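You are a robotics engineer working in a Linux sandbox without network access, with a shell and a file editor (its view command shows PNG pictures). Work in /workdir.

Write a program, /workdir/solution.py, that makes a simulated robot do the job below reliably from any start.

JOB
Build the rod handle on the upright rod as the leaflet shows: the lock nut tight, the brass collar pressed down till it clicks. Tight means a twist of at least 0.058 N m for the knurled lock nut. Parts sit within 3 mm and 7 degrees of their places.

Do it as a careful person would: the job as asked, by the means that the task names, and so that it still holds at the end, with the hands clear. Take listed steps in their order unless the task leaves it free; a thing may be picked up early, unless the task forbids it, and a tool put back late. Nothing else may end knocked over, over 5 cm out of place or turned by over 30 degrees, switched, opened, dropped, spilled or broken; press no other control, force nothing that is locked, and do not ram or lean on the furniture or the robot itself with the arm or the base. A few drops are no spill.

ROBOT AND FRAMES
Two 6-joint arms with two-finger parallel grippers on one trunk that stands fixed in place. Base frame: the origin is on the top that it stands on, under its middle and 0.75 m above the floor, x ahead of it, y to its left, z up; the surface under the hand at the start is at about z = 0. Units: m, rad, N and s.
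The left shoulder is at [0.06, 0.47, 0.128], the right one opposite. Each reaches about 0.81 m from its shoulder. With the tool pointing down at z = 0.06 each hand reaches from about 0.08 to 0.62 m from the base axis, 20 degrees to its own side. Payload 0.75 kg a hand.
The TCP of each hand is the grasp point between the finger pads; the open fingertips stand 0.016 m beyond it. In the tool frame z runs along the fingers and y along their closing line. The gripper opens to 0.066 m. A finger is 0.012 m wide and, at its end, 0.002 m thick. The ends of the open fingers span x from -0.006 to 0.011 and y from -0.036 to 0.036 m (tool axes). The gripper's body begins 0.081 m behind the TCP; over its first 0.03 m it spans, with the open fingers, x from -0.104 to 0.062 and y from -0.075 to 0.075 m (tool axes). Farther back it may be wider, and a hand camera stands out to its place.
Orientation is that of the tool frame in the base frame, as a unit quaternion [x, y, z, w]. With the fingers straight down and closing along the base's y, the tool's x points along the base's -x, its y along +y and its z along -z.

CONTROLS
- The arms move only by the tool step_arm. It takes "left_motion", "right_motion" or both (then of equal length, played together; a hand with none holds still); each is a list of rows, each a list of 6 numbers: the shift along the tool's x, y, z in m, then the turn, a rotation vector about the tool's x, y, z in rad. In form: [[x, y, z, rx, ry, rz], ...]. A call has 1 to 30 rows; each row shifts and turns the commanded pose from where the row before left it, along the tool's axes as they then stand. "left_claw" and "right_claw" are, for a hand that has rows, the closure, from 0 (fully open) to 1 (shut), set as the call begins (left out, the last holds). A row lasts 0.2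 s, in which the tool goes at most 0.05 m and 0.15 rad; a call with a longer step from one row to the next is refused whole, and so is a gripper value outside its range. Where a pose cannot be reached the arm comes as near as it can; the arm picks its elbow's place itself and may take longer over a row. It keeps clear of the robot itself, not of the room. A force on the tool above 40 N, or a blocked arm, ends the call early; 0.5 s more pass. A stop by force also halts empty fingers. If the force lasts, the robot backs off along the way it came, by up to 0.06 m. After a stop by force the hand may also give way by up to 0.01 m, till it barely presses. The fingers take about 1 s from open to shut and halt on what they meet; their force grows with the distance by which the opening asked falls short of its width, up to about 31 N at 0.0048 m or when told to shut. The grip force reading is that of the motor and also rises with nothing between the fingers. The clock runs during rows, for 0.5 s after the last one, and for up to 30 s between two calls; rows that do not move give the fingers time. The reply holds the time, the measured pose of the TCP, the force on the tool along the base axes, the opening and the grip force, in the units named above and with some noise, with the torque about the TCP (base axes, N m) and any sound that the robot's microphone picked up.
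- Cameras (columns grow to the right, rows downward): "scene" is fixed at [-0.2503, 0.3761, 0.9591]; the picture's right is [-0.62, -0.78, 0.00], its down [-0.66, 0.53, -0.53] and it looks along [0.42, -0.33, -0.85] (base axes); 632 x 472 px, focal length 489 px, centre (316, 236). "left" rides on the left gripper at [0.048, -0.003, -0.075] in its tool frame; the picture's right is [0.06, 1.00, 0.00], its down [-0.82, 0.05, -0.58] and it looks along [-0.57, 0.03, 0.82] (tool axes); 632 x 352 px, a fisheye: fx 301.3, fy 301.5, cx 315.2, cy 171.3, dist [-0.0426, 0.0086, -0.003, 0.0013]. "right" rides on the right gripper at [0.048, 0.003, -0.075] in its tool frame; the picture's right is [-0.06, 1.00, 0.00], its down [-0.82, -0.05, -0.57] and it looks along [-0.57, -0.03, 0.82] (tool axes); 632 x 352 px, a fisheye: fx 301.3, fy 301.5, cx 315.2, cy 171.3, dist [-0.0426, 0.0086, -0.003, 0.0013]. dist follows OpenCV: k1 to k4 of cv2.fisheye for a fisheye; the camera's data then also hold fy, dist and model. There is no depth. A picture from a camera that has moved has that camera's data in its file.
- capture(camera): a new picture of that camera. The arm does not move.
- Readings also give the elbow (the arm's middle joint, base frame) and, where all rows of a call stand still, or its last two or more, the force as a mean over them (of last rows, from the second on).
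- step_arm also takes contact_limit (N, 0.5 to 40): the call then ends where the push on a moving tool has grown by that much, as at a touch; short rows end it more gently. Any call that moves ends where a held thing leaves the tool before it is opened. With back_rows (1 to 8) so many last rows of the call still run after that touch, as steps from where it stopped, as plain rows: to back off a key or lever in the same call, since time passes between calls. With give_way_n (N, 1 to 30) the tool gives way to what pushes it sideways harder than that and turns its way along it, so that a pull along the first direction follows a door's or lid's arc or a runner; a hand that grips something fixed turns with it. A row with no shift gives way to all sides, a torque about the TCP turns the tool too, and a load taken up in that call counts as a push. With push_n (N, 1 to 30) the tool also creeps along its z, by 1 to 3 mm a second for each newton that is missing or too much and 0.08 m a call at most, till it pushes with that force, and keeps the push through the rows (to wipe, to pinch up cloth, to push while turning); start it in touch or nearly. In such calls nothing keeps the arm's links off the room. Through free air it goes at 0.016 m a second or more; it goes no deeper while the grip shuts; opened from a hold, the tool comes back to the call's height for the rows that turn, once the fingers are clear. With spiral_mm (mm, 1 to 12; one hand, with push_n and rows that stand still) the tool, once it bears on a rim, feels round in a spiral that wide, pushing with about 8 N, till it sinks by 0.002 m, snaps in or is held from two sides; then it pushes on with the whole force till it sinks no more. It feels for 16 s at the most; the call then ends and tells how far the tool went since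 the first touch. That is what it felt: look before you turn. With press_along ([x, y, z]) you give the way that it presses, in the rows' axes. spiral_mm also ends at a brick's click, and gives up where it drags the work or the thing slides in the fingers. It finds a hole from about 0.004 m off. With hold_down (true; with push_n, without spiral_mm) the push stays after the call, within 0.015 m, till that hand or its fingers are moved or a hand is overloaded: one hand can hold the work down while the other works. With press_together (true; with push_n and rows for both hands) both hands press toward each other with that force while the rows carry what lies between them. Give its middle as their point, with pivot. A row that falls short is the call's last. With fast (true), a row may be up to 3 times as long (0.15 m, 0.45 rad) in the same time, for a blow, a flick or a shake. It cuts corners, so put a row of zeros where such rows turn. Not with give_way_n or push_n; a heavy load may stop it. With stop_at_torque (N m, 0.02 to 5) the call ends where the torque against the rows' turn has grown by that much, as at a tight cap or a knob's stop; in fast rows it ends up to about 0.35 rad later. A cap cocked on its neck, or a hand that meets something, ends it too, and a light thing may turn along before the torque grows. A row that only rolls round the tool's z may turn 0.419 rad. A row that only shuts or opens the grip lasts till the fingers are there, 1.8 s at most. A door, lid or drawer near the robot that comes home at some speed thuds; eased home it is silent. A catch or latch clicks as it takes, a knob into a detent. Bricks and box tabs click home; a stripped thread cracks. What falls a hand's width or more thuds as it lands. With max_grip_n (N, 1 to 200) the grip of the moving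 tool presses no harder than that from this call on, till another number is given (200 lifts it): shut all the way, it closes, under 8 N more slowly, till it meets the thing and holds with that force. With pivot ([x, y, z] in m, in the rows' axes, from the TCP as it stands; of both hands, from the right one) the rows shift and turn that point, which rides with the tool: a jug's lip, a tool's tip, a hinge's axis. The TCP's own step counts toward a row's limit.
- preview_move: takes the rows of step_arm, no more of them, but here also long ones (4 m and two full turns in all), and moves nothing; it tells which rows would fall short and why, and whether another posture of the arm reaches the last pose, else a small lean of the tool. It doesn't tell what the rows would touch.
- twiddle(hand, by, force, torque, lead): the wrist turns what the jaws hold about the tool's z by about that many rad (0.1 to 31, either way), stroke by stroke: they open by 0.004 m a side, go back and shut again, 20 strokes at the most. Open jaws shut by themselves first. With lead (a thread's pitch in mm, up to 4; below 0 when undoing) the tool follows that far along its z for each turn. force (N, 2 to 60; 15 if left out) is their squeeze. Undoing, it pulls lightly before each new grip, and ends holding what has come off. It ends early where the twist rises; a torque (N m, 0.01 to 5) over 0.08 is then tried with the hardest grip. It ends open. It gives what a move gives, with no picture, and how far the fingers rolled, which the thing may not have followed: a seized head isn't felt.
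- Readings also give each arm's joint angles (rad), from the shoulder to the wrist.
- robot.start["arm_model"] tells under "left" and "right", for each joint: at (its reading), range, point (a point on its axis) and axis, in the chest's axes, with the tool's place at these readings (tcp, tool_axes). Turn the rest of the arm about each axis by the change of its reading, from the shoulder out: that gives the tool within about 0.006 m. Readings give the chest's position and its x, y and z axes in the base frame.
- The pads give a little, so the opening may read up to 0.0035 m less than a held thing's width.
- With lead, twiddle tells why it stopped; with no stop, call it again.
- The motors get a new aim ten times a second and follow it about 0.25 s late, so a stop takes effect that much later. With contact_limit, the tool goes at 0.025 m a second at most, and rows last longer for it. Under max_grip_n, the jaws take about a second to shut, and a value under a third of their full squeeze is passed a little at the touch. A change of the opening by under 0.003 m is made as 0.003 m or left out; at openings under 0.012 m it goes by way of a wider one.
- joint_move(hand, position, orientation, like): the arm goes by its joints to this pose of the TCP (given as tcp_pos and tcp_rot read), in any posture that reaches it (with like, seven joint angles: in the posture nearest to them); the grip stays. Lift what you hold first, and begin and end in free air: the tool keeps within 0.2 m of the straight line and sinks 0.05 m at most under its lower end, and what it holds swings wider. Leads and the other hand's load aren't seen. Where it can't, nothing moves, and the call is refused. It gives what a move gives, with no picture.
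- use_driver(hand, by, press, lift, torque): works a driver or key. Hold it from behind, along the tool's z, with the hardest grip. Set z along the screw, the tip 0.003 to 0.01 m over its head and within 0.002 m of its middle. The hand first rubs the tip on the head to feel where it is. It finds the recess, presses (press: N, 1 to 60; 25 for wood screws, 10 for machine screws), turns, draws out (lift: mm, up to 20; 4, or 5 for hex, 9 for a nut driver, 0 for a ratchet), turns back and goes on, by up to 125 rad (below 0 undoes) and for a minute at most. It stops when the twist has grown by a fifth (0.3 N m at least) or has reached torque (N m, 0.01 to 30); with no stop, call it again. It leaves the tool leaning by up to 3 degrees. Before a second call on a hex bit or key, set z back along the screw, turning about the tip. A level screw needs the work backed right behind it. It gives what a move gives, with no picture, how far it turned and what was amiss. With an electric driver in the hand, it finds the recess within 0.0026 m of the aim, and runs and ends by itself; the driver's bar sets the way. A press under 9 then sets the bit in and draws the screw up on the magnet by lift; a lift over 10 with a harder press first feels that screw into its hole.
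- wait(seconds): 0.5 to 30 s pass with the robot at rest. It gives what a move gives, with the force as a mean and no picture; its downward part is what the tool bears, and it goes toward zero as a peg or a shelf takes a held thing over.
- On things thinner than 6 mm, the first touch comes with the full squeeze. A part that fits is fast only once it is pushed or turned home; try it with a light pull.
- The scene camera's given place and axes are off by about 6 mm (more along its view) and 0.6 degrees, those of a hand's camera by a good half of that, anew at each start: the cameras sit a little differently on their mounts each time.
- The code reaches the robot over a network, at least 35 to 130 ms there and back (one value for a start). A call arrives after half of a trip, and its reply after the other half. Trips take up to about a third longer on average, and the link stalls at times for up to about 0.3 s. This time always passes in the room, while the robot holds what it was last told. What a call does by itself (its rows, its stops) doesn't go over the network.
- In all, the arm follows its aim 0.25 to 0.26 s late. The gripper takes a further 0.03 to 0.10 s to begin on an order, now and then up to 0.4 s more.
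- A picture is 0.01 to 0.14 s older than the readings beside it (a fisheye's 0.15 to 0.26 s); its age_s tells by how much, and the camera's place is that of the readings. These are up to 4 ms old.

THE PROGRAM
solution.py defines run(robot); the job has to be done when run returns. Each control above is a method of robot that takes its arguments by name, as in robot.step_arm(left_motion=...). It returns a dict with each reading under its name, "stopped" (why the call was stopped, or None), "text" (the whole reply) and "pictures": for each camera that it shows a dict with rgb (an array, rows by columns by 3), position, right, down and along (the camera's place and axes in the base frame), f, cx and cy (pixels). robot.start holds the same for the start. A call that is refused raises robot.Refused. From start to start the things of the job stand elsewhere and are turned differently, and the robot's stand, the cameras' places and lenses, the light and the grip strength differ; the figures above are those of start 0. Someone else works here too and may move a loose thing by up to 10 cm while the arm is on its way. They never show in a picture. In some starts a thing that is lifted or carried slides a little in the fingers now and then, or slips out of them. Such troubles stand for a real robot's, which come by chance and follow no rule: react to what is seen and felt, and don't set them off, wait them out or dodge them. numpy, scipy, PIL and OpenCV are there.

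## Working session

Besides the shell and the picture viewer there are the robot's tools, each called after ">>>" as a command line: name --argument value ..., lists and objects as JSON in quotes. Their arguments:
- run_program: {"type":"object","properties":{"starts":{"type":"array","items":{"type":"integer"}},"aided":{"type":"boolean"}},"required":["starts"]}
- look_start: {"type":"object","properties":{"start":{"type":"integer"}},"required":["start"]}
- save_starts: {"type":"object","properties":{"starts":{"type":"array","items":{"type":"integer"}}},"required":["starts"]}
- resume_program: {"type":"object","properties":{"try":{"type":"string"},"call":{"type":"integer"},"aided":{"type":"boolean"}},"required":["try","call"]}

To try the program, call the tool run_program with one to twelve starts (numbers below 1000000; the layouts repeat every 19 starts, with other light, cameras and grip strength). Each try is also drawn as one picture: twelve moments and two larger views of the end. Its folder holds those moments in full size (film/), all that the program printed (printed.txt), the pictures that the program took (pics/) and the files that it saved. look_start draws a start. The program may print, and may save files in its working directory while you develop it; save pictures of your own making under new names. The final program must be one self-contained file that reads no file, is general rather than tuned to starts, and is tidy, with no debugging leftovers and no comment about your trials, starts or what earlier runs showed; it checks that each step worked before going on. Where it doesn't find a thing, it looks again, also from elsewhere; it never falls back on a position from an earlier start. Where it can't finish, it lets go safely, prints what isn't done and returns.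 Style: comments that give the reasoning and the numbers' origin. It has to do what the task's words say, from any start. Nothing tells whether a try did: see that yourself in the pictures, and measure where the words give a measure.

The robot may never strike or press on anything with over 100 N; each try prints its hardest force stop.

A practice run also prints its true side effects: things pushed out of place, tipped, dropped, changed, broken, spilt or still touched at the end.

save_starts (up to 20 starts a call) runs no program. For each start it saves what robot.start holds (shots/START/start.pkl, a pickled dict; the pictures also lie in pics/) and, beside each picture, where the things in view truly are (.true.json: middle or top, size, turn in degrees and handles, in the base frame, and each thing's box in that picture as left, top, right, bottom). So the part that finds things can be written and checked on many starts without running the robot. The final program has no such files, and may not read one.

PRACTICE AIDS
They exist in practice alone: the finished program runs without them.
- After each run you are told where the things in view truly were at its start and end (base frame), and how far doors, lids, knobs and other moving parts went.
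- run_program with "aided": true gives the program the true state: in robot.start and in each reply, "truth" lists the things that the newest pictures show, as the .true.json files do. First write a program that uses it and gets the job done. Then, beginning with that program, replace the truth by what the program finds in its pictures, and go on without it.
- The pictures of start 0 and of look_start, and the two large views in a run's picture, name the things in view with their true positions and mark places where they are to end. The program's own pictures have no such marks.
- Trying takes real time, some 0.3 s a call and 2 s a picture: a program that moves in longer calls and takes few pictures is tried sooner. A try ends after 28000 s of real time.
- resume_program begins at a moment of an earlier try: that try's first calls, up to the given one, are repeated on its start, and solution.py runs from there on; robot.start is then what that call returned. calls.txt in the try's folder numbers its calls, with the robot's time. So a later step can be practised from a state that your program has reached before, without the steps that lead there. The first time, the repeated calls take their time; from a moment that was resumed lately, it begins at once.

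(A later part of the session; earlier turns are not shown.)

>>> run_program --starts '[121,122,123,124,125,126,127,128]' --aided false

```text
start 121: the program ran to its end; ended at 1047 s after 769 calls; force stops 0; side effects: none; picture: runs/037_start121/film.png
truly, at the start (base frame, m): rubber butt ring middle [0.141, 0.211, 0.016], turned 97.0 degrees; pale cork ring middle [0.091, 0.327, 0.006], turned -147.0 degrees; pale cork ring middle [0.244, 0.142, 0.016], turned 98.0 degrees; dark cork ring middle [0.026, 0.279, 0.006], turned -100.0 degrees; pale cork ring middle [0.272, 0.07, 0.016], turned -65.0 degrees; dark cork ring middle [0.085, 0.203, 0.016], turned -107.0 degrees; reel seat middle [0.298, -0.258, 0.043], turned -118.0 degrees; sliding hood middle [0.077, -0.164, 0.017], turned 22.0 degrees; dark cork ring middle [0.308, 0.21, 0.014], turned 81.0 degrees; pale cork ring middle [0.028, 0.156, 0.006], turned 101.0 degrees; cork nose cone middle [0.274, -0.071, 0.02], turned 112.0 degrees; knurled lock nut middle [0.083, -0.252, 0.016], turned 1.0 degrees; brass collar middle [0.028, -0.123, 0.005], turned 56.0 degrees; rod stand middle [0.183, 0.0, 0.125], turned -90.0 degrees; rod work board middle [0.183, 0.0, 0.008], turned -90.0 degrees; leaflet middle [0.495, -0.265, 0.133], turned -75.0 degrees
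truly, at the end (base frame, m): rubber butt ring middle [0.182, 0.001, 0.042], turned 147.0 degrees; pale cork ring middle [0.182, 0.0, 0.196], turned 1.0 degrees; pale cork ring middle [0.183, 0.001, 0.067], turned 140.0 degrees; dark cork ring middle [0.182, 0.001, 0.105], turned 69.0 degrees; pale cork ring middle [0.183, 0.001, 0.054], turned -40.0 degrees; dark cork ring middle [0.182, 0.001, 0.08], turned 3.0 degrees; reel seat middle [0.182, 0.001, 0.144], turned -141.0 degrees; sliding hood middle [0.182, 0.002, 0.156], turned -72.0 degrees; dark cork ring middle [0.182, 0.001, 0.184], turned -33.0 degrees; pale cork ring middle [0.182, 0.001, 0.092], turned -3.0 degrees; cork nose cone middle [0.182, 0.0, 0.213], turned 116.0 degrees; knurled lock nut middle [0.182, 0.001, 0.169], turned -132.0 degrees; brass collar middle [0.183, 0.001, 0.228], turned 142.0 degrees; leaflet middle [0.495, -0.265, 0.133], turned -75.0 degrees; paint box middle [0.449, -0.69, 0.008], turned -175.0 degrees
The handle is built.

start 122: the program ran to its end; ended at 991 s after 773 calls; force stops 0; side effects: none; picture: runs/037_start122/film.png
truly, at the start (base frame, m): rubber butt ring middle [0.097, 0.261, 0.016], turned -179.0 degrees; pale cork ring middle [0.122, 0.113, 0.016], turned -114.0 degrees; pale cork ring middle [0.28, 0.172, 0.016], turned 178.0 degrees; dark cork ring middle [0.021, 0.255, 0.006], turned 154.0 degrees; pale cork ring middle [0.332, 0.137, 0.006], turned -76.0 degrees; dark cork ring middle [0.019, 0.323, 0.006], turned 121.0 degrees; reel seat middle [0.209, -0.185, 0.043], turned 88.0 degrees; sliding hood middle [0.032, 0.164, 0.007], turned 36.0 degrees; dark cork ring middle [0.293, 0.065, 0.016], turned 94.0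 degrees; pale cork ring middle [0.107, 0.173, 0.016], turned -92.0 degrees; cork nose cone middle [0.251, -0.263, 0.02], turned -126.0 degrees; knurled lock nut middle [0.127, -0.187, 0.016], turned 93.0 degrees; brass collar middle [0.182, -0.121, 0.015], turned -166.0 degrees; leaflet middle [0.508, -0.253, 0.133], turned -100.0 degrees; paint box middle [0.449, -0.69, 0.008], turned -175.0 degrees; tall glass middle [0.651, -0.701, 0.075], turned 90.0 degrees
truly, at the end (base frame, m): rubber butt ring middle [0.183, 0.0, 0.042], turned -112.0 degrees; pale cork ring middle [0.183, 0.0, 0.092], turned -43.0 degrees; pale cork ring middle [0.183, 0.0, 0.067], turned -136.0 degrees; dark cork ring middle [0.183, 0.0, 0.105], turned -43.0 degrees; pale cork ring middle [0.183, 0.0, 0.054], turned -48.0 degrees; dark cork ring middle [0.183, 0.0, 0.184], turned -74.0 degrees; reel seat middle [0.183, 0.0, 0.144], turned 22.0 degrees; sliding hood middle [0.183, -0.001, 0.156], turned -65.0 degrees; dark cork ring middle [0.183, 0.0, 0.08], turned 116.0 degrees; pale cork ring middle [0.183, 0.0, 0.196], turned -15.0 degrees; cork nose cone middle [0.183, 0.0, 0.213], turned -159.0 degrees; knurled lock nut middle [0.183, 0.0, 0.169], turned -66.0 degrees; brass collar middle [0.183, 0.0, 0.228], turned 116.0 degrees; leaflet middle [0.508, -0.253, 0.133], turned -100.0 degrees; paint box middle [0.449, -0.69, 0.008], turned -175.0 degrees
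The handle is built.

start 123: the program ran to its end; ended at 1006 s after 793 calls; force stops 0; side effects: none; picture: runs/037_start123/film.png
truly, at the start (base frame, m): rubber butt ring middle [0.208, 0.194, 0.016], turned -106.0 degrees; pale cork ring middle [0.151, 0.155, 0.016], turned -173.0 degrees; pale cork ring middle [0.277, 0.255, 0.016], turned -11.0 degrees; dark cork ring middle [0.034, 0.162, 0.006], turned 71.0 degrees; pale cork ring middle [0.335, 0.115, 0.006], turned 176.0 degrees; dark cork ring middle [0.088, 0.233, 0.016], turned -105.0 degrees; reel seat middle [0.285, -0.074, 0.043], turned 75.0 degrees; sliding hood middle [0.205, -0.253, 0.017], turned 115.0 degrees; dark cork ring middle [0.279, 0.077, 0.016], turned 3.0 degrees; pale cork ring middle [0.03, 0.324, 0.006], turned 59.0 degrees; cork nose cone middle [0.275, -0.208, 0.02], turned 70.0 degrees; knurled lock nut middle [0.097, -0.215, 0.016], turned -88.0 degrees; brass collar middle [0.205, -0.144, 0.015], turned -143.0 degrees; leaflet middle [0.478, -0.275, 0.133], turned -94.0 degrees; paint box middle [0.449, -0.69, 0.008], turned -175.0 degrees; tall glass middle [0.651, -0.701, 0.075], turned 90.0 degrees
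truly, at the end (base frame, m): rubber butt ring middle [0.183, 0.0, 0.042], turned -33.0 degrees; pale cork ring middle [0.184, 0.0, 0.067], turned -91.0 degrees; pale cork ring middle [0.183, -0.001, 0.092], turned 46.0 degrees; dark cork ring middle [0.183, -0.001, 0.184], turned -37.0 degrees; pale cork ring middle [0.183, 0.0, 0.054], turned -152.0 degrees; dark cork ring middle [0.183, -0.001, 0.105], turned 37.0 degrees; reel seat middle [0.183, -0.001, 0.144], turned 71.0 degrees; sliding hood middle [0.184, 0.0, 0.156], turned 48.0 degrees; dark cork ring middle [0.184, -0.001, 0.079], turned 37.0 degrees; pale cork ring middle [0.183, 0.0, 0.196], turned -128.0 degrees; cork nose cone middle [0.183, 0.0, 0.213], turned 74.0 degrees; knurled lock nut middle [0.183, -0.001, 0.169], turned 45.0 degrees; brass collar middle [0.183, -0.001, 0.228], turned 151.0 degrees; leaflet middle [0.478, -0.275, 0.133], turned -94.0 degrees; paint box middle [0.449, -0.69, 0.008], turned -175.0 degrees
The handle is built.

start 124: the program ran to its end; ended at 997 s after 768 calls; force stops 0; side effects: none; picture: runs/037_start124/film.png
truly, at the start (base frame, m): rubber butt ring middle [0.114, 0.018, 0.016], turned 159.0 degrees; pale cork ring middle [0.145, 0.085, 0.016], turned 129.0 degrees; pale cork ring middle [0.289, 0.219, 0.006], turned -57.0 degrees; dark cork ring middle [0.08, 0.11, 0.016], turned -11.0 degrees; pale cork ring middle [0.316, 0.166, 0.012], turned 65.0 degrees; dark cork ring middle [0.168, 0.137, 0.016], turned 103.0 degrees; reel seat middle [0.366, -0.28, 0.012], turned 86.0 degrees; sliding hood middle [0.178, -0.258, 0.017], turned 48.0 degrees; dark cork ring middle [0.293, 0.111, 0.016], turned 37.0 degrees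; cork nose cone middle [0.228, -0.305, 0.02], turned -90.0 degrees; knurled lock nut middle [0.018, -0.163, 0.006], turned 94.0 degrees; brass collar middle [0.088, -0.22, 0.015], turned -109.0 degrees; leaflet middle [0.519, -0.356, 0.133], turned -101.0 degrees; rod stand middle [0.183, -0.1, 0.125], turned -90.0 degrees; rod work board middle [0.183, -0.1, 0.008], turned -90.0 degrees
truly, at the end (base frame, m): rubber butt ring middle [0.183, -0.101, 0.042], turned -135.0 degrees; pale cork ring middle [0.183, -0.1, 0.067], turned 171.0 degrees; pale cork ring middle [0.183, -0.1, 0.054], turned -3.0 degrees; dark cork ring middle [0.183, -0.1, 0.184], turned 28.0 degrees; pale cork ring middle [0.183, -0.1, 0.196], turned -67.0 degrees; dark cork ring middle [0.183, -0.1, 0.105], turned 110.0 degrees; reel seat middle [0.183, -0.1, 0.144], turned -124.0 degrees; sliding hood middle [0.183, -0.101, 0.156], turned 8.0 degrees; dark cork ring middle [0.183, -0.1, 0.08], turned 58.0 degrees; pale cork ring middle [0.183, -0.1, 0.092], turned 179.0 degrees; cork nose cone middle [0.183, -0.1, 0.213], turned -145.0 degrees; knurled lock nut middle [0.183, -0.1, 0.169], turned -169.0 degrees; brass collar middle [0.183, -0.1, 0.228], turned -136.0 degrees; leaflet middle [0.519, -0.356, 0.133], turned -101.0 degrees
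The handle is built.

start 125: the program ran to its end; ended at 1031 s after 761 calls; force stops 0; side effects: none; picture: runs/037_start125/film.png
truly, at the start (base frame, m): rubber butt ring middle [0.199, 0.245, 0.016], turned -173.0 degrees; pale cork ring middle [0.123, 0.168, 0.016], turned 163.0 degrees; pale cork ring middle [0.299, 0.225, 0.016], turned -135.0 degrees; dark cork ring middle [0.029, 0.115, 0.006], turned -170.0 degrees; pale cork ring middle [0.279, -0.065, 0.016], turned 159.0 degrees; dark cork ring middle [0.026, 0.235, 0.006], turned -108.0 degrees; reel seat middle [0.275, -0.176, 0.043], turned -172.0 degrees; sliding hood middle [0.021, -0.12, 0.007], turned 2.0 degrees; dark cork ring middle [0.294, 0.131, 0.016], turned 44.0 degrees; pale cork ring middle [0.019, 0.316, 0.006], turned 76.0 degrees; cork nose cone middle [0.227, -0.135, 0.02], turned -173.0 degrees; knurled lock nut middle [0.144, -0.262, 0.016], turned -113.0 degrees; brass collar middle [0.203, -0.097, 0.015], turned -165.0 degrees; leaflet middle [0.499, -0.263, 0.133], turned -92.0 degrees; paint box middle [0.449, -0.69, 0.008], turned -175.0 degrees; art brush middle [0.634, -0.688, 0.126], turned 140.0 degrees
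truly, at the end (base frame, m): rubber butt ring middle [0.183, 0.0, 0.042], turned -131.0 degrees; pale cork ring middle [0.183, 0.0, 0.092], turned -113.0 degrees; pale cork ring middle [0.183, 0.0, 0.054], turned -88.0 degrees; dark cork ring middle [0.183, -0.001, 0.184], turned 104.0 degrees; pale cork ring middle [0.183, -0.001, 0.067], turned 146.0 degrees; dark cork ring middle [0.183, 0.0, 0.105], turned 83.0 degrees; reel seat middle [0.183, -0.001, 0.144], turned 165.0 degrees; sliding hood middle [0.183, -0.001, 0.156], turned 94.0 degrees; dark cork ring middle [0.183, 0.0, 0.08], turned 78.0 degrees; pale cork ring middle [0.183, 0.0, 0.196], turned -127.0 degrees; cork nose cone middle [0.183, -0.001, 0.213], turned 138.0 degrees; knurled lock nut middle [0.183, -0.001, 0.169], turned 5.0 degrees; brass collar middle [0.183, 0.0, 0.228], turned 150.0 degrees; leaflet middle [0.499, -0.263, 0.133], turned -92.0 degrees; paint box middle [0.449, -0.69, 0.008], turned -175.0 degrees
The handle is built.

start 126: the program ran to its end; ended at 1030 s after 748 calls; force stops 0; side effects: none; picture: runs/037_start126/film.png
truly, at the start (base frame, m): rubber butt ring middle [0.148, 0.217, 0.016], turned -75.0 degrees; pale cork ring middle [0.271, 0.182, 0.016], turned 84.0 degrees; dark cork ring middle [0.098, 0.332, 0.016], turned -33.0 degrees; pale cork ring middle [0.33, 0.359, 0.006], turned 158.0 degrees; dark cork ring middle [0.018, 0.324, 0.006], turned -150.0 degrees; reel seat middle [0.368, -0.016, 0.012], turned 69.0 degrees; sliding hood middle [0.018, -0.128, 0.007], turned 89.0 degrees; dark cork ring middle [0.31, 0.272, 0.013], turned -163.0 degrees; pale cork ring middle [0.141, 0.27, 0.016], turned -23.0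 degrees; cork nose cone middle [0.311, 0.089, 0.017], turned -162.0 degrees; knurled lock nut middle [0.157, -0.113, 0.016], turned 17.0 degrees; brass collar middle [0.143, -0.211, 0.015], turned -112.0 degrees; paint box middle [0.449, -0.64, 0.008], turned -175.0 degrees; art brush middle [0.634, -0.638, 0.126], turned 140.0 degrees; art brush middle [0.644, -0.632, 0.126], turned 108.0 degrees; leaflet middle [0.509, -0.197, 0.133], turned -93.0 degrees
truly, at the end (base frame, m): rubber butt ring middle [0.183, 0.049, 0.042], turned -39.0 degrees; pale cork ring middle [0.183, 0.05, 0.196], turned 69.0 degrees; pale cork ring middle [0.183, 0.049, 0.054], turned 129.0 degrees; dark cork ring middle [0.183, 0.049, 0.184], turned 87.0 degrees; pale cork ring middle [0.183, 0.049, 0.067], turned -163.0 degrees; dark cork ring middle [0.183, 0.049, 0.08], turned 12.0 degrees; reel seat middle [0.183, 0.049, 0.144], turned -93.0 degrees; sliding hood middle [0.183, 0.049, 0.156], turned 172.0 degrees; dark cork ring middle [0.183, 0.05, 0.105], turned 112.0 degrees; pale cork ring middle [0.183, 0.049, 0.092], turned 69.0 degrees; cork nose cone middle [0.183, 0.05, 0.213], turned 105.0 degrees; knurled lock nut middle [0.183, 0.049, 0.169], turned -60.0 degrees; brass collar middle [0.183, 0.049, 0.228], turned 160.0 degrees; paint box middle [0.449, -0.64, 0.008], turned -175.0 degrees; leaflet middle [0.509, -0.197, 0.133], turned -93.0 degrees
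The handle is built.

start 127: the program ran to its end; ended at 1000 s after 788 calls; force stops 0; side effects: none; picture: runs/037_start127/film.png
truly, at the start (base frame, m): rubber butt ring middle [0.124, 0.181, 0.016], turned 150.0 degrees; pale cork ring middle [0.023, 0.081, 0.006], turned -106.0 degrees; pale cork ring middle [0.281, -0.061, 0.016], turned -34.0 degrees; dark cork ring middle [0.163, 0.095, 0.016], turned -90.0 degrees; pale cork ring middle [0.214, 0.061, 0.016], turned -100.0 degrees; dark cork ring middle [0.109, 0.095, 0.016], turned 164.0 degrees; reel seat middle [0.253, -0.208, 0.043], turned -99.0 degrees; sliding hood middle [0.185, -0.223, 0.017], turned -63.0 degrees; dark cork ring middle [0.3, 0.167, 0.016], turned 106.0 degrees; pale cork ring middle [0.029, 0.19, 0.006], turned -65.0 degrees; cork nose cone middle [0.316, -0.12, 0.015], turned 95.0 degrees; knurled lock nut middle [0.126, 0.035, 0.016], turned -145.0 degrees; brass collar middle [0.144, -0.28, 0.015], turned -84.0 degrees; rod stand middle [0.183, -0.1, 0.125], turned -90.0 degrees; rod work board middle [0.183, -0.1, 0.008], turned -90.0 degrees; leaflet middle [0.457, -0.338, 0.133], turned -93.0 degrees
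truly, at the end (base frame, m): rubber butt ring middle [0.183, -0.1, 0.042], turned -165.0 degrees; pale cork ring middle [0.183, -0.1, 0.196], turned -100.0 degrees; pale cork ring middle [0.183, -0.1, 0.067], turned -40.0 degrees; dark cork ring middle [0.183, -0.1, 0.184], turned -31.0 degrees; pale cork ring middle [0.183, -0.1, 0.054], turned -49.0 degrees; dark cork ring middle [0.183, -0.099, 0.105], turned -123.0 degrees; reel seat middle [0.183, -0.099, 0.144], turned -104.0 degrees; sliding hood middle [0.183, -0.099, 0.156], turned -134.0 degrees; dark cork ring middle [0.183, -0.1, 0.08], turned 149.0 degrees; pale cork ring middle [0.183, -0.099, 0.092], turned -15.0 degrees; cork nose cone middle [0.183, -0.1, 0.213], turned -169.0 degrees; knurled lock nut middle [0.183, -0.099, 0.169], turned -162.0 degrees; brass collar middle [0.183, -0.1, 0.228], turned -146.0 degrees; leaflet middle [0.457, -0.338, 0.133], turned -93.0 degrees
The handle is built.

start 128: the program ran to its end; ended at 1062 s after 770 calls; force stops 0; side effects: none; picture: runs/037_start128/film.png
truly, at the start (base frame, m): rubber butt ring middle [0.045, 0.275, 0.006], turned 14.0 degrees; pale cork ring middle [0.043, 0.164, 0.006], turned -119.0 degrees; pale cork ring middle [0.316, 0.04, 0.012], turned -112.0 degrees; dark cork ring middle [0.163, 0.145, 0.016], turned -90.0 degrees; pale cork ring middle [0.264, 0.132, 0.016], turned 108.0 degrees; dark cork ring middle [0.095, 0.183, 0.016], turned 79.0 degrees; reel seat middle [0.27, -0.26, 0.043], turned -83.0 degrees; sliding hood middle [0.205, -0.247, 0.017], turned 34.0 degrees; dark cork ring middle [0.25, -0.164, 0.016], turned -88.0 degrees; pale cork ring middle [0.079, 0.102, 0.016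], turned 98.0 degrees; cork nose cone middle [0.32, -0.272, 0.015], turned 169.0 degrees; knurled lock nut middle [0.026, -0.251, 0.006], turned 72.0 degrees; brass collar middle [0.08, -0.309, 0.015], turned -101.0 degrees; leaflet middle [0.469, -0.285, 0.133], turned -95.0 degrees; rod stand middle [0.183, -0.05, 0.125], turned -90.0 degrees; rod work board middle [0.183, -0.05, 0.008], turned -90.0 degrees
truly, at the end (base frame, m): rubber butt ring middle [0.184, -0.05, 0.042], turned -159.0 degrees; pale cork ring middle [0.183, -0.05, 0.067], turned 120.0 degrees; pale cork ring middle [0.183, -0.05, 0.196], turned 138.0 degrees; dark cork ring middle [0.184, -0.05, 0.08], turned -2.0 degrees; pale cork ring middle [0.184, -0.05, 0.054], turned 146.0 degrees; dark cork ring middle [0.184, -0.05, 0.105], turned -135.0 degrees; reel seat middle [0.184, -0.05, 0.144], turned -80.0 degrees; sliding hood middle [0.183, -0.05, 0.156], turned -49.0 degrees; dark cork ring middle [0.184, -0.05, 0.184], turned 137.0 degrees; pale cork ring middle [0.184, -0.05, 0.092], turned -177.0 degrees; cork nose cone middle [0.184, -0.05, 0.213], turned -56.0 degrees; knurled lock nut middle [0.184, -0.05, 0.169], turned -89.0 degrees; brass collar middle [0.184, -0.05, 0.228], turned 149.0 degrees; leaflet middle [0.469, -0.285, 0.133], turned -95.0 degrees; paint box middle [0.449, -0.74, 0.008], turned -175.0 degrees
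The handle is built.
```

View /workdir/runs/037_start127/film.png

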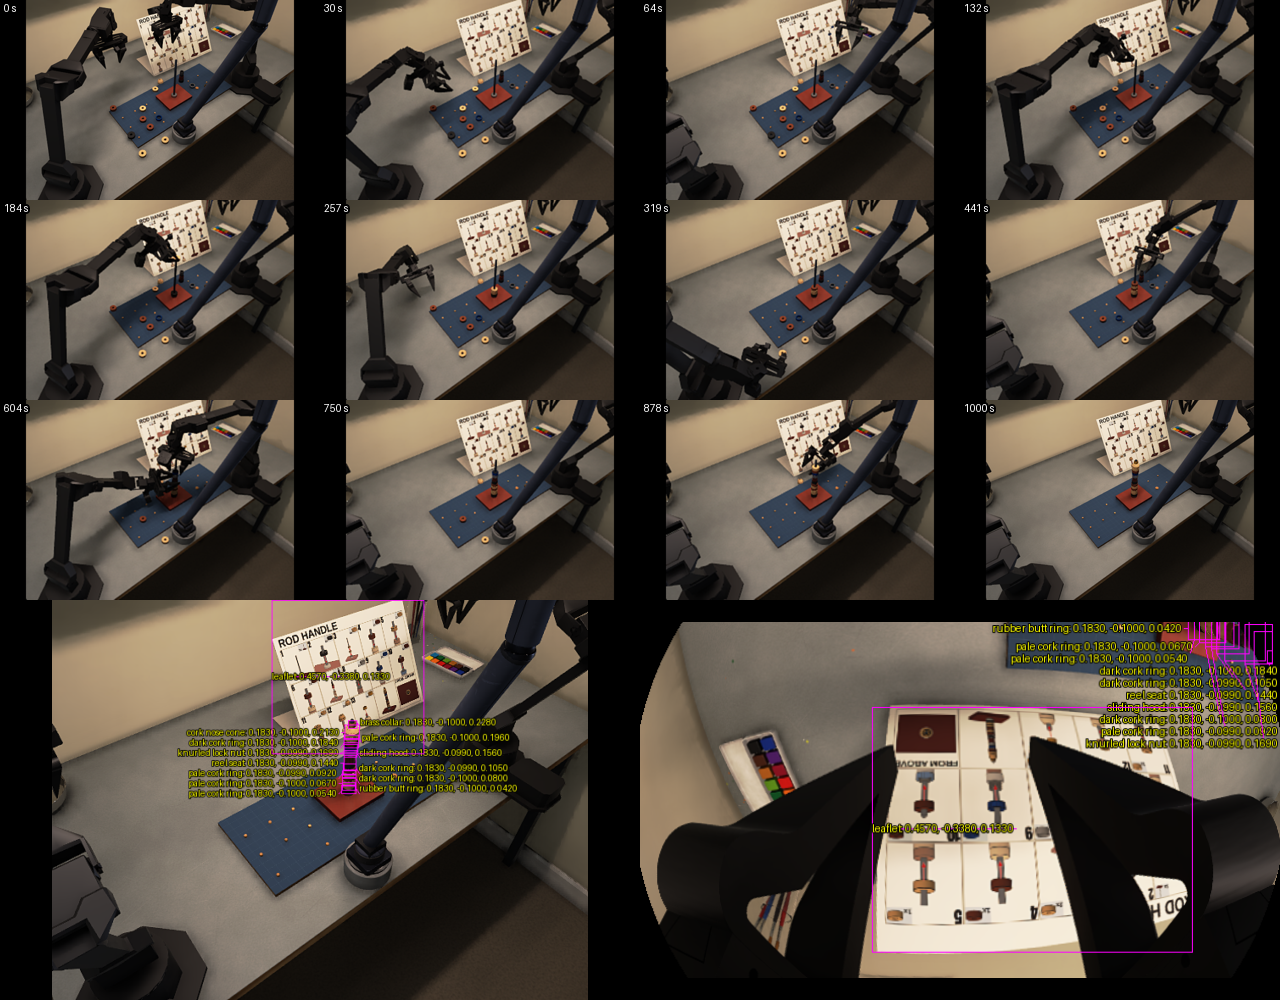

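```bash
cd /workdir; for d in runs/037_*; do echo $d $(cat $d/printed.txt); done; tail -25 runs/037_start127/calls.txt | cut -c1-200
```

```text
runs/037_start121 The handle is built.
runs/037_start122 The handle is built.
runs/037_start123 The handle is built.
runs/037_start124 The handle is built.
runs/037_start125 The handle is built.
runs/037_start126 The handle is built.
runs/037_start127 The handle is built.
runs/037_start128 The handle is built.
764 973.5 s step_arm
765 974.6 s wait
766 974.7 s capture
767 976.7 s step_arm
768 977.8 s wait
769 977.8 s capture
770 979.6 s step_arm
771 980.4 s step_arm
772 981.2 s step_arm
773 981.9 s step_arm
774 983.0 s wait
775 983.1 s capture
776 984.3 s step_arm
777 985.0 s step_arm
778 985.9 s step_arm
779 986.9 s step_arm
780 987.9 s step_arm
781 988.8 s step_arm
782 989.8 s step_arm
783 990.8 s step_arm
784 991.5 s step_arm
785 993.5 s step_arm
786 995.1 s step_arm
787 996.7 s step_arm
788 1000.1 s step_arm
```

```bash
cd /workdir && cmp solution.py keep_037.py && echo same && ls runs | tail -3
```

```text
same
037_start126
037_start127
037_start128
```

>>> run_program --starts '[129,130,131,132,133,134,135,136]' --aided false

```text
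start 129: the program ran to its end; ended at 1016 s after 759 calls; force stops 0; side effects: none; picture: runs/038_start129/film.png
truly, at the start (base frame, m): rubber butt ring middle [0.104, 0.21, 0.016], turned -120.0 degrees; pale cork ring middle [0.041, 0.195, 0.006], turned -20.0 degrees; pale cork ring middle [0.335, 0.061, 0.006], turned 113.0 degrees; dark cork ring middle [0.185, 0.278, 0.016], turned 148.0 degrees; pale cork ring middle [0.288, 0.288, 0.016], turned -128.0 degrees; dark cork ring middle [0.026, 0.284, 0.006], turned -19.0 degrees; reel seat middle [0.208, -0.256, 0.043], turned -162.0 degrees; sliding hood middle [0.156, -0.262, 0.017], turned -150.0 degrees; dark cork ring middle [0.283, 0.146, 0.016], turned -119.0 degrees; pale cork ring middle [0.028, 0.134, 0.006], turned -41.0 degrees; cork nose cone middle [0.281, -0.188, 0.02], turned 9.0 degrees; knurled lock nut middle [0.055, -0.226, 0.012], turned 180.0 degrees; brass collar middle [0.208, -0.161, 0.015], turned -128.0 degrees; rod stand middle [0.183, 0.0, 0.125], turned -90.0 degrees; rod work board middle [0.183, 0.0, 0.008], turned -90.0 degrees; leaflet middle [0.472, -0.233, 0.133], turned -82.0 degrees
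truly, at the end (base frame, m): rubber butt ring middle [0.183, -0.001, 0.042], turned -34.0 degrees; pale cork ring middle [0.183, 0.0, 0.092], turned -157.0 degrees; pale cork ring middle [0.183, -0.001, 0.054], turned 122.0 degrees; dark cork ring middle [0.183, 0.0, 0.105], turned -143.0 degrees; pale cork ring middle [0.183, 0.0, 0.067], turned -79.0 degrees; dark cork ring middle [0.183, -0.001, 0.184], turned 164.0 degrees; reel seat middle [0.183, -0.001, 0.144], turned 127.0 degrees; sliding hood middle [0.183, 0.0, 0.156], turned 129.0 degrees; dark cork ring middle [0.183, -0.001, 0.08], turned -74.0 degrees; pale cork ring middle [0.183, -0.001, 0.196], turned -139.0 degrees; cork nose cone middle [0.183, 0.0, 0.213], turned 6.0 degrees; knurled lock nut middle [0.183, -0.001, 0.169], turned 45.0 degrees; brass collar middle [0.183, -0.001, 0.228], turned -176.0 degrees; leaflet middle [0.472, -0.233, 0.133], turned -82.0 degrees; paint box middle [0.449, -0.69, 0.008], turned -175.0 degrees
The handle is built.

start 130: the program ran to its end; ended at 1010 s after 768 calls; force stops 0; side effects: none; picture: runs/038_start130/film.png
truly, at the start (base frame, m): rubber butt ring middle [0.03, -0.119, 0.006], turned -136.0 degrees; pale cork ring middle [0.176, 0.012, 0.016], turned 153.0 degrees; pale cork ring middle [0.309, 0.138, 0.014], turned 149.0 degrees; dark cork ring middle [0.208, 0.178, 0.016], turned 93.0 degrees; pale cork ring middle [0.225, 0.058, 0.016], turned 170.0 degrees; dark cork ring middle [0.112, 0.145, 0.016], turned 77.0 degrees; reel seat middle [0.386, -0.119, 0.012], turned 118.0 degrees; sliding hood middle [0.165, -0.305, 0.017], turned 73.0 degrees; dark cork ring middle [0.345, 0.0, 0.006], turned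 -21.0 degrees; pale cork ring middle [0.082, 0.094, 0.016], turned -41.0 degrees; cork nose cone middle [0.242, -0.252, 0.02], turned 11.0 degrees; knurled lock nut middle [0.118, -0.296, 0.016], turned 159.0 degrees; brass collar middle [0.147, -0.353, 0.015], turned -4.0 degrees; rod stand middle [0.183, -0.1, 0.125], turned -90.0 degrees; rod work board middle [0.183, -0.1, 0.008], turned -90.0 degrees; leaflet middle [0.511, -0.354, 0.133], turned -87.0 degrees
truly, at the end (base frame, m): rubber butt ring middle [0.183, -0.099, 0.042], turned -58.0 degrees; pale cork ring middle [0.183, -0.099, 0.067], turned 104.0 degrees; pale cork ring middle [0.183, -0.099, 0.196], turned 45.0 degrees; dark cork ring middle [0.183, -0.099, 0.105], turned 172.0 degrees; pale cork ring middle [0.183, -0.099, 0.054], turned 176.0 degrees; dark cork ring middle [0.183, -0.099, 0.184], turned 157.0 degrees; reel seat middle [0.183, -0.099, 0.144], turned -160.0 degrees; sliding hood middle [0.183, -0.099, 0.156], turned 2.0 degrees; dark cork ring middle [0.183, -0.099, 0.08], turned -21.0 degrees; pale cork ring middle [0.183, -0.099, 0.092], turned 70.0 degrees; cork nose cone middle [0.183, -0.099, 0.213], turned -33.0 degrees; knurled lock nut middle [0.183, -0.099, 0.169], turned -84.0 degrees; brass collar middle [0.183, -0.099, 0.228], turned -106.0 degrees; leaflet middle [0.511, -0.354, 0.133], turned -87.0 degrees
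The handle is built.

start 131: the program ran to its end; ended at 954 s after 774 calls; force stops 0; side effects: none; picture: runs/038_start131/film.png
truly, at the start (base frame, m): rubber butt ring middle [0.135, 0.107, 0.016], turned 116.0 degrees; pale cork ring middle [0.088, 0.228, 0.006], turned -139.0 degrees; pale cork ring middle [0.275, 0.023, 0.016], turned 116.0 degrees; dark cork ring middle [0.189, 0.086, 0.016], turned -45.0 degrees; pale cork ring middle [0.313, -0.143, 0.012], turned -109.0 degrees; dark cork ring middle [0.065, 0.109, 0.016], turned -142.0 degrees; reel seat middle [0.258, -0.233, 0.043], turned -7.0 degrees; sliding hood middle [0.08, -0.291, 0.017], turned -67.0 degrees; dark cork ring middle [0.272, 0.229, 0.006], turned -37.0 degrees; pale cork ring middle [0.163, 0.16, 0.016], turned -90.0 degrees; cork nose cone middle [0.328, -0.021, 0.01], turned -153.0 degrees; knurled lock nut middle [0.191, -0.287, 0.016], turned 103.0 degrees; leaflet middle [0.507, -0.374, 0.133], turned -97.0 degrees; rod stand middle [0.183, -0.1, 0.125], turned -90.0 degrees; rod work board middle [0.183, -0.1, 0.008], turned -90.0 degrees
truly, at the end (base frame, m): rubber butt ring middle [0.183, -0.101, 0.042], turned -175.0 degrees; pale cork ring middle [0.183, -0.101, 0.092], turned -85.0 degrees; pale cork ring middle [0.183, -0.1, 0.054], turned 141.0 degrees; dark cork ring middle [0.183, -0.101, 0.08], turned 13.0 degrees; pale cork ring middle [0.183, -0.101, 0.196], turned -22.0 degrees; dark cork ring middle [0.183, -0.101, 0.184], turned -50.0 degrees; reel seat middle [0.183, -0.101, 0.144], turned -76.0 degrees; sliding hood middle [0.184, -0.101, 0.156], turned 153.0 degrees; dark cork ring middle [0.183, -0.101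, 0.105], turned 27.0 degrees; pale cork ring middle [0.183, -0.1, 0.067], turned -3.0 degrees; cork nose cone middle [0.183, -0.101, 0.213], turned -124.0 degrees; knurled lock nut middle [0.183, -0.101, 0.169], turned 32.0 degrees; brass collar middle [0.183, -0.101, 0.228], turned -51.0 degrees; leaflet middle [0.507, -0.374, 0.133], turned -97.0 degrees
Trying again: the sliding hood is no longer where it was
The handle is built.

start 132: the program ran to its end; ended at 985 s after 775 calls; force stops 0; side effects: none; picture: runs/038_start132/film.png
truly, at the start (base frame, m): rubber butt ring middle [0.018, 0.303, 0.006], turned -152.0 degrees; pale cork ring middle [0.175, 0.241, 0.016], turned 91.0 degrees; pale cork ring middle [0.243, 0.222, 0.016], turned -79.0 degrees; dark cork ring middle [0.086, 0.164, 0.016], turned -143.0 degrees; pale cork ring middle [0.345, 0.151, 0.006], turned 130.0 degrees; dark cork ring middle [0.086, 0.3, 0.012], turned 82.0 degrees; reel seat middle [0.302, -0.17, 0.043], turned -117.0 degrees; sliding hood middle [0.031, -0.13, 0.007], turned 96.0 degrees; dark cork ring middle [0.343, 0.005, 0.006], turned -169.0 degrees; pale cork ring middle [0.025, 0.181, 0.006], turned -67.0 degrees; cork nose cone middle [0.213, -0.226, 0.02], turned 87.0 degrees; knurled lock nut middle [0.083, -0.17, 0.016], turned -76.0 degrees; brass collar middle [0.135, -0.179, 0.015], turned -172.0 degrees; leaflet middle [0.514, -0.269, 0.133], turned -81.0 degrees; paint box middle [0.449, -0.69, 0.008], turned -175.0 degrees; art brush middle [0.629, -0.705, 0.126], turned -172.0 degrees
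truly, at the end (base frame, m): rubber butt ring middle [0.183, -0.001, 0.042], turned 31.0 degrees; pale cork ring middle [0.183, -0.001, 0.092], turned -175.0 degrees; pale cork ring middle [0.183, -0.001, 0.067], turned -11.0 degrees; dark cork ring middle [0.183, -0.001, 0.105], turned -111.0 degrees; pale cork ring middle [0.183, 0.0, 0.054], turned 154.0 degrees; dark cork ring middle [0.183, -0.001, 0.184], turned -110.0 degrees; reel seat middle [0.183, -0.001, 0.144], turned -142.0 degrees; sliding hood middle [0.182, -0.001, 0.156], turned -175.0 degrees; dark cork ring middle [0.183, -0.001, 0.08], turned -175.0 degrees; pale cork ring middle [0.183, -0.001, 0.196], turned 169.0 degrees; cork nose cone middle [0.183, -0.001, 0.213], turned 17.0 degrees; knurled lock nut middle [0.183, -0.001, 0.169], turned -103.0 degrees; brass collar middle [0.183, -0.001, 0.228], turned 107.0 degrees; leaflet middle [0.514, -0.269, 0.133], turned -81.0 degrees; paint box middle [0.449, -0.69, 0.008], turned -175.0 degrees
The handle is built.

start 133: the program ran to its end; ended at 1079 s after 821 calls; force stops 0; side effects: none; picture: runs/038_start133/film.png
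truly, at the start (base frame, m): rubber butt ring middle [0.204, 0.209, 0.016], turned -93.0 degrees; pale cork ring middle [0.196, 0.264, 0.016], turned -17.0 degrees; pale cork ring middle [0.265, 0.243, 0.016], turned -12.0 degrees; dark cork ring middle [0.077, 0.219, 0.016], turned 7.0 degrees; pale cork ring middle [0.308, -0.031, 0.014], turned -124.0 degrees; dark cork ring middle [0.023, 0.284, 0.006], turned 138.0 degrees; reel seat middle [0.334, -0.203, 0.021], turned -90.0 degrees; sliding hood middle [0.116, -0.209, 0.017], turned 39.0 degrees; dark cork ring middle [0.281, 0.124, 0.016], turned 39.0 degrees; pale cork ring middle [0.019, 0.198, 0.006], turned -40.0 degrees; cork nose cone middle [0.311, -0.093, 0.016], turned 156.0 degrees; knurled lock nut middle [0.057, -0.151, 0.012], turned 176.0 degrees; brass collar middle [0.035, -0.202, 0.005], turned 33.0 degrees; rod stand middle [0.183, 0.0, 0.125], turned -90.0 degrees; rod work board middle [0.183, 0.0, 0.008], turned -90.0 degrees; leaflet middle [0.46, -0.266, 0.133], turned -86.0 degrees
truly, at the end (base frame, m): rubber butt ring middle [0.182, 0.0, 0.042], turned -17.0 degrees; pale cork ring middle [0.182, 0.0, 0.054], turned 47.0 degrees; pale cork ring middle [0.182, 0.0, 0.067], turned 50.0 degrees; dark cork ring middle [0.182, -0.001, 0.105], turned 101.0 degrees; pale cork ring middle [0.182, -0.001, 0.196], turned -32.0 degrees; dark cork ring middle [0.182, 0.0, 0.184], turned -52.0 degrees; reel seat middle [0.182, -0.001, 0.144], turned 15.0 degrees; sliding hood middle [0.182, -0.001, 0.156], turned -44.0 degrees; dark cork ring middle [0.182, 0.0, 0.08], turned 81.0 degrees; pale cork ring middle [0.182, -0.001, 0.092], turned 176.0 degrees; cork nose cone middle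 [0.182, 0.0, 0.213], turned -88.0 degrees; knurled lock nut middle [0.182, -0.001, 0.169], turned -77.0 degrees; brass collar middle [0.182, 0.0, 0.228], turned 161.0 degrees; leaflet middle [0.461, -0.266, 0.133], turned -86.0 degrees; paint box middle [0.449, -0.69, 0.008], turned -175.0 degrees
The handle is built.

start 134: the program ran to its end; ended at 1067 s after 782 calls; force stops 0; side effects: none; picture: runs/038_start134/film.png
truly, at the start (base frame, m): rubber butt ring middle [0.101, 0.233, 0.016], turned -26.0 degrees; pale cork ring middle [0.055, 0.12, 0.013], turned 31.0 degrees; pale cork ring middle [0.342, 0.314, 0.006], turned -86.0 degrees; dark cork ring middle [0.207, 0.247, 0.016], turned -88.0 degrees; pale cork ring middle [0.209, -0.156, 0.016], turned -63.0 degrees; dark cork ring middle [0.021, 0.205, 0.006], turned 45.0 degrees; reel seat middle [0.225, -0.251, 0.043], turned 108.0 degrees; sliding hood middle [0.169, -0.244, 0.017], turned -2.0 degrees; dark cork ring middle [0.272, 0.07, 0.016], turned -110.0 degrees; pale cork ring middle [0.085, 0.326, 0.006], turned 10.0 degrees; cork nose cone middle [0.31, -0.056, 0.017], turned 29.0 degrees; knurled lock nut middle [0.065, -0.232, 0.016], turned 106.0 degrees; brass collar middle [0.12, -0.252, 0.015], turned -118.0 degrees; rod stand middle [0.183, 0.0, 0.125], turned -90.0 degrees; rod work board middle [0.183, 0.0, 0.008], turned -90.0 degrees; leaflet middle [0.471, -0.282, 0.133], turned -87.0 degrees
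truly, at the end (base frame, m): rubber butt ring middle [0.183, 0.0, 0.042], turned 99.0 degrees; pale cork ring middle [0.183, 0.001, 0.067], turned 78.0 degrees; pale cork ring middle [0.183, 0.0, 0.054], turned -42.0 degrees; dark cork ring middle [0.183, 0.001, 0.105], turned -22.0 degrees; pale cork ring middle [0.183, 0.0, 0.092], turned 55.0 degrees; dark cork ring middle [0.183, 0.0, 0.184], turned -110.0 degrees; reel seat middle [0.183, 0.001, 0.144], turned 70.0 degrees; sliding hood middle [0.183, 0.001, 0.156], turned -67.0 degrees; dark cork ring middle [0.183, 0.0, 0.079], turned -74.0 degrees; pale cork ring middle [0.183, 0.001, 0.196], turned -160.0 degrees; cork nose cone middle [0.183, 0.001, 0.213], turned 128.0 degrees; knurled lock nut middle [0.183, 0.001, 0.169], turned -165.0 degrees; brass collar middle [0.183, 0.0, 0.228], turned 169.0 degrees; leaflet middle [0.471, -0.282, 0.133], turned -87.0 degrees; paint box middle [0.449, -0.69, 0.008], turned -175.0 degrees
The handle is built.

start 135: the program ran to its end; ended at 1148 s after 864 calls; force stops 0; side effects: none; picture: runs/038_start135/film.png
truly, at the start (base frame, m): rubber butt ring middle [0.039, 0.327, 0.006], turned 87.0 degrees; pale cork ring middle [0.109, 0.16, 0.016], turned -84.0 degrees; pale cork ring middle [0.316, 0.246, 0.012], turned 43.0 degrees; dark cork ring middle [0.201, -0.116, 0.016], turned 32.0 degrees; pale cork ring middle [0.275, 0.089, 0.016], turned -50.0 degrees; dark cork ring middle [0.179, 0.154, 0.016], turned -23.0 degrees; reel seat middle [0.281, -0.006, 0.043], turned 151.0 degrees; sliding hood middle [0.103, -0.275, 0.017], turned -11.0 degrees; dark cork ring middle [0.334, 0.156, 0.006], turned -47.0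 degrees; pale cork ring middle [0.031, 0.226, 0.006], turned 161.0 degrees; cork nose cone middle [0.274, -0.14, 0.02], turned 144.0 degrees; knurled lock nut middle [0.141, -0.202, 0.016], turned 14.0 degrees; brass collar middle [0.186, -0.226, 0.015], turned -95.0 degrees; rod stand middle [0.183, 0.0, 0.125], turned -90.0 degrees; rod work board middle [0.183, 0.0, 0.008], turned -90.0 degrees; leaflet middle [0.483, -0.264, 0.133], turned -85.0 degrees
truly, at the end (base frame, m): rubber butt ring middle [0.183, -0.001, 0.042], turned -102.0 degrees; pale cork ring middle [0.183, 0.0, 0.067], turned -4.0 degrees; pale cork ring middle [0.183, 0.0, 0.092], turned -72.0 degrees; dark cork ring middle [0.183, 0.0, 0.105], turned -26.0 degrees; pale cork ring middle [0.183, 0.0, 0.054], turned -20.0 degrees; dark cork ring middle [0.183, 0.0, 0.184], turned -149.0 degrees; reel seat middle [0.183, 0.0, 0.144], turned 174.0 degrees; sliding hood middle [0.183, 0.0, 0.156], turned -94.0 degrees; dark cork ring middle [0.183, 0.0, 0.079], turned -12.0 degrees; pale cork ring middle [0.183, 0.0, 0.196], turned -1.0 degrees; cork nose cone middle [0.183, 0.0, 0.213], turned 136.0 degrees; knurled lock nut middle [0.183, 0.0, 0.169], turned -66.0 degrees; brass collar middle [0.183, 0.0, 0.228], turned -176.0 degrees; leaflet middle [0.483, -0.264, 0.133], turned -85.0 degrees; paint box middle [0.449, -0.69, 0.008], turned -175.0 degrees
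Trying again: the pale cork ring is no longer where it was
Trying again: the pale cork ring is no longer where it was
The handle is built.

start 136: the program ran to its end; ended at 933 s after 746 calls; force stops 0; side effects: none; picture: runs/038_start136/film.png
truly, at the start (base frame, m): rubber butt ring middle [0.137, 0.237, 0.016], turned -94.0 degrees; pale cork ring middle [0.027, -0.16, 0.006], turned 101.0 degrees; pale cork ring middle [0.312, 0.183, 0.012], turned 17.0 degrees; dark cork ring middle [0.085, 0.204, 0.016], turned -156.0 degrees; pale cork ring middle [0.333, 0.124, 0.006], turned -177.0 degrees; dark cork ring middle [0.116, 0.134, 0.016], turned 0.0 degrees; reel seat middle [0.253, -0.112, 0.043], turned -143.0 degrees; sliding hood middle [0.205, -0.267, 0.017], turned 57.0 degrees; dark cork ring middle [0.281, 0.008, 0.016], turned 148.0 degrees; pale cork ring middle [0.033, 0.326, 0.006], turned 41.0 degrees; cork nose cone middle [0.277, -0.183, 0.02], turned 100.0 degrees; knurled lock nut middle [0.139, -0.193, 0.016], turned 79.0 degrees; brass collar middle [0.022, -0.233, 0.005], turned 103.0 degrees; leaflet middle [0.483, -0.293, 0.133], turned -80.0 degrees; paint box middle [0.449, -0.69, 0.008], turned -175.0 degrees; tall glass middle [0.651, -0.701, 0.075], turned 90.0 degrees
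truly, at the end (base frame, m): rubber butt ring middle [0.183, 0.001, 0.042], turned -20.0 degrees; pale cork ring middle [0.183, 0.0, 0.092], turned -142.0 degrees; pale cork ring middle [0.183, 0.001, 0.196], turned -54.0 degrees; dark cork ring middle [0.183, 0.0, 0.184], turned -42.0 degrees; pale cork ring middle [0.183, 0.0, 0.054], turned -156.0 degrees; dark cork ring middle [0.183, 0.001, 0.105], turned 85.0 degrees; reel seat middle [0.183, 0.001, 0.144], turned -150.0 degrees; sliding hood middle [0.182, 0.0, 0.156], turned -21.0 degrees; dark cork ring middle [0.183, 0.001, 0.08], turned 165.0 degrees; pale cork ring middle [0.183, 0.001, 0.067], turned -145.0 degrees; cork nose cone middle [0.183, 0.001, 0.213], turned 107.0 degrees; knurled lock nut middle [0.183, 0.001, 0.169], turned 32.0 degrees; brass collar middle [0.183, 0.0, 0.228], turned -88.0 degrees; leaflet middle [0.483, -0.293, 0.133], turned -80.0 degrees; paint box middle [0.449, -0.69, 0.008], turned -175.0 degrees
The handle is built.
```

```bash
cd /workdir && for n in 131 135; do ls runs/038_start$n/pics | grep -c png; ls runs/038_start$n/pics | head -8; done; cat dev/mont.py; cat runs/038_start135/pics/$(ls runs/038_start135/pics | grep json | sed -n 30p) | head -c 600
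```

```text
164
000_left.json
000_left.png
000_right.json
000_right.png
000_scene.json
000_scene.png
004_scene.json
004_scene.png
171
000_left.json
000_left.png
000_right.json
000_right.png
000_scene.json
000_scene.png
004_scene.json
004_scene.png
import cv2,sys,numpy as np
def mont(ims,out,cols=3,s=1,gamma=0.7):
    ims=[cv2.imread(i) if isinstance(i,str) else i for i in ims]
    H=max(i.shape[0] for i in ims); W=max(i.shape[1] for i in ims)
    ims=[np.pad(i,((0,H-i.shape[0]),(0,W-i.shape[1]),(0,0))) for i in ims]
    while len(ims)%cols: ims.append(ims[0]*0)
    m=np.vstack([np.hstack(ims[i:i+cols]) for i in range(0,len(ims),cols)])
    m=(255*(m/255.)**gamma).astype(np.uint8)
    if s!=1: m=cv2.resize(m,None,fx=s,fy=s,interpolation=cv2.INTER_CUBIC if s>1 else cv2.INTER_AREA)
    cv2.imwrite(out,m)
if __name__=='__main__':
    mont(sys.argv[3:],'v/a.png',int(sys.argv[1]),float(sys.argv[2]))
{"position": [0.1937, 0.0221, 0.335], "right": [-0.9467, 0.3218, 0.0126], "down": [0.3145, 0.9324, -0.178], "along": [-0.069, -0.1646, -0.984], "f": 301.3, "cx": 315.2, "cy": 171.3, "fy": 301.5, "dist": [-0.0426, 0.0086, -0.003, 0.0013], "model": "fisheye", "age_s": 0.229}
```

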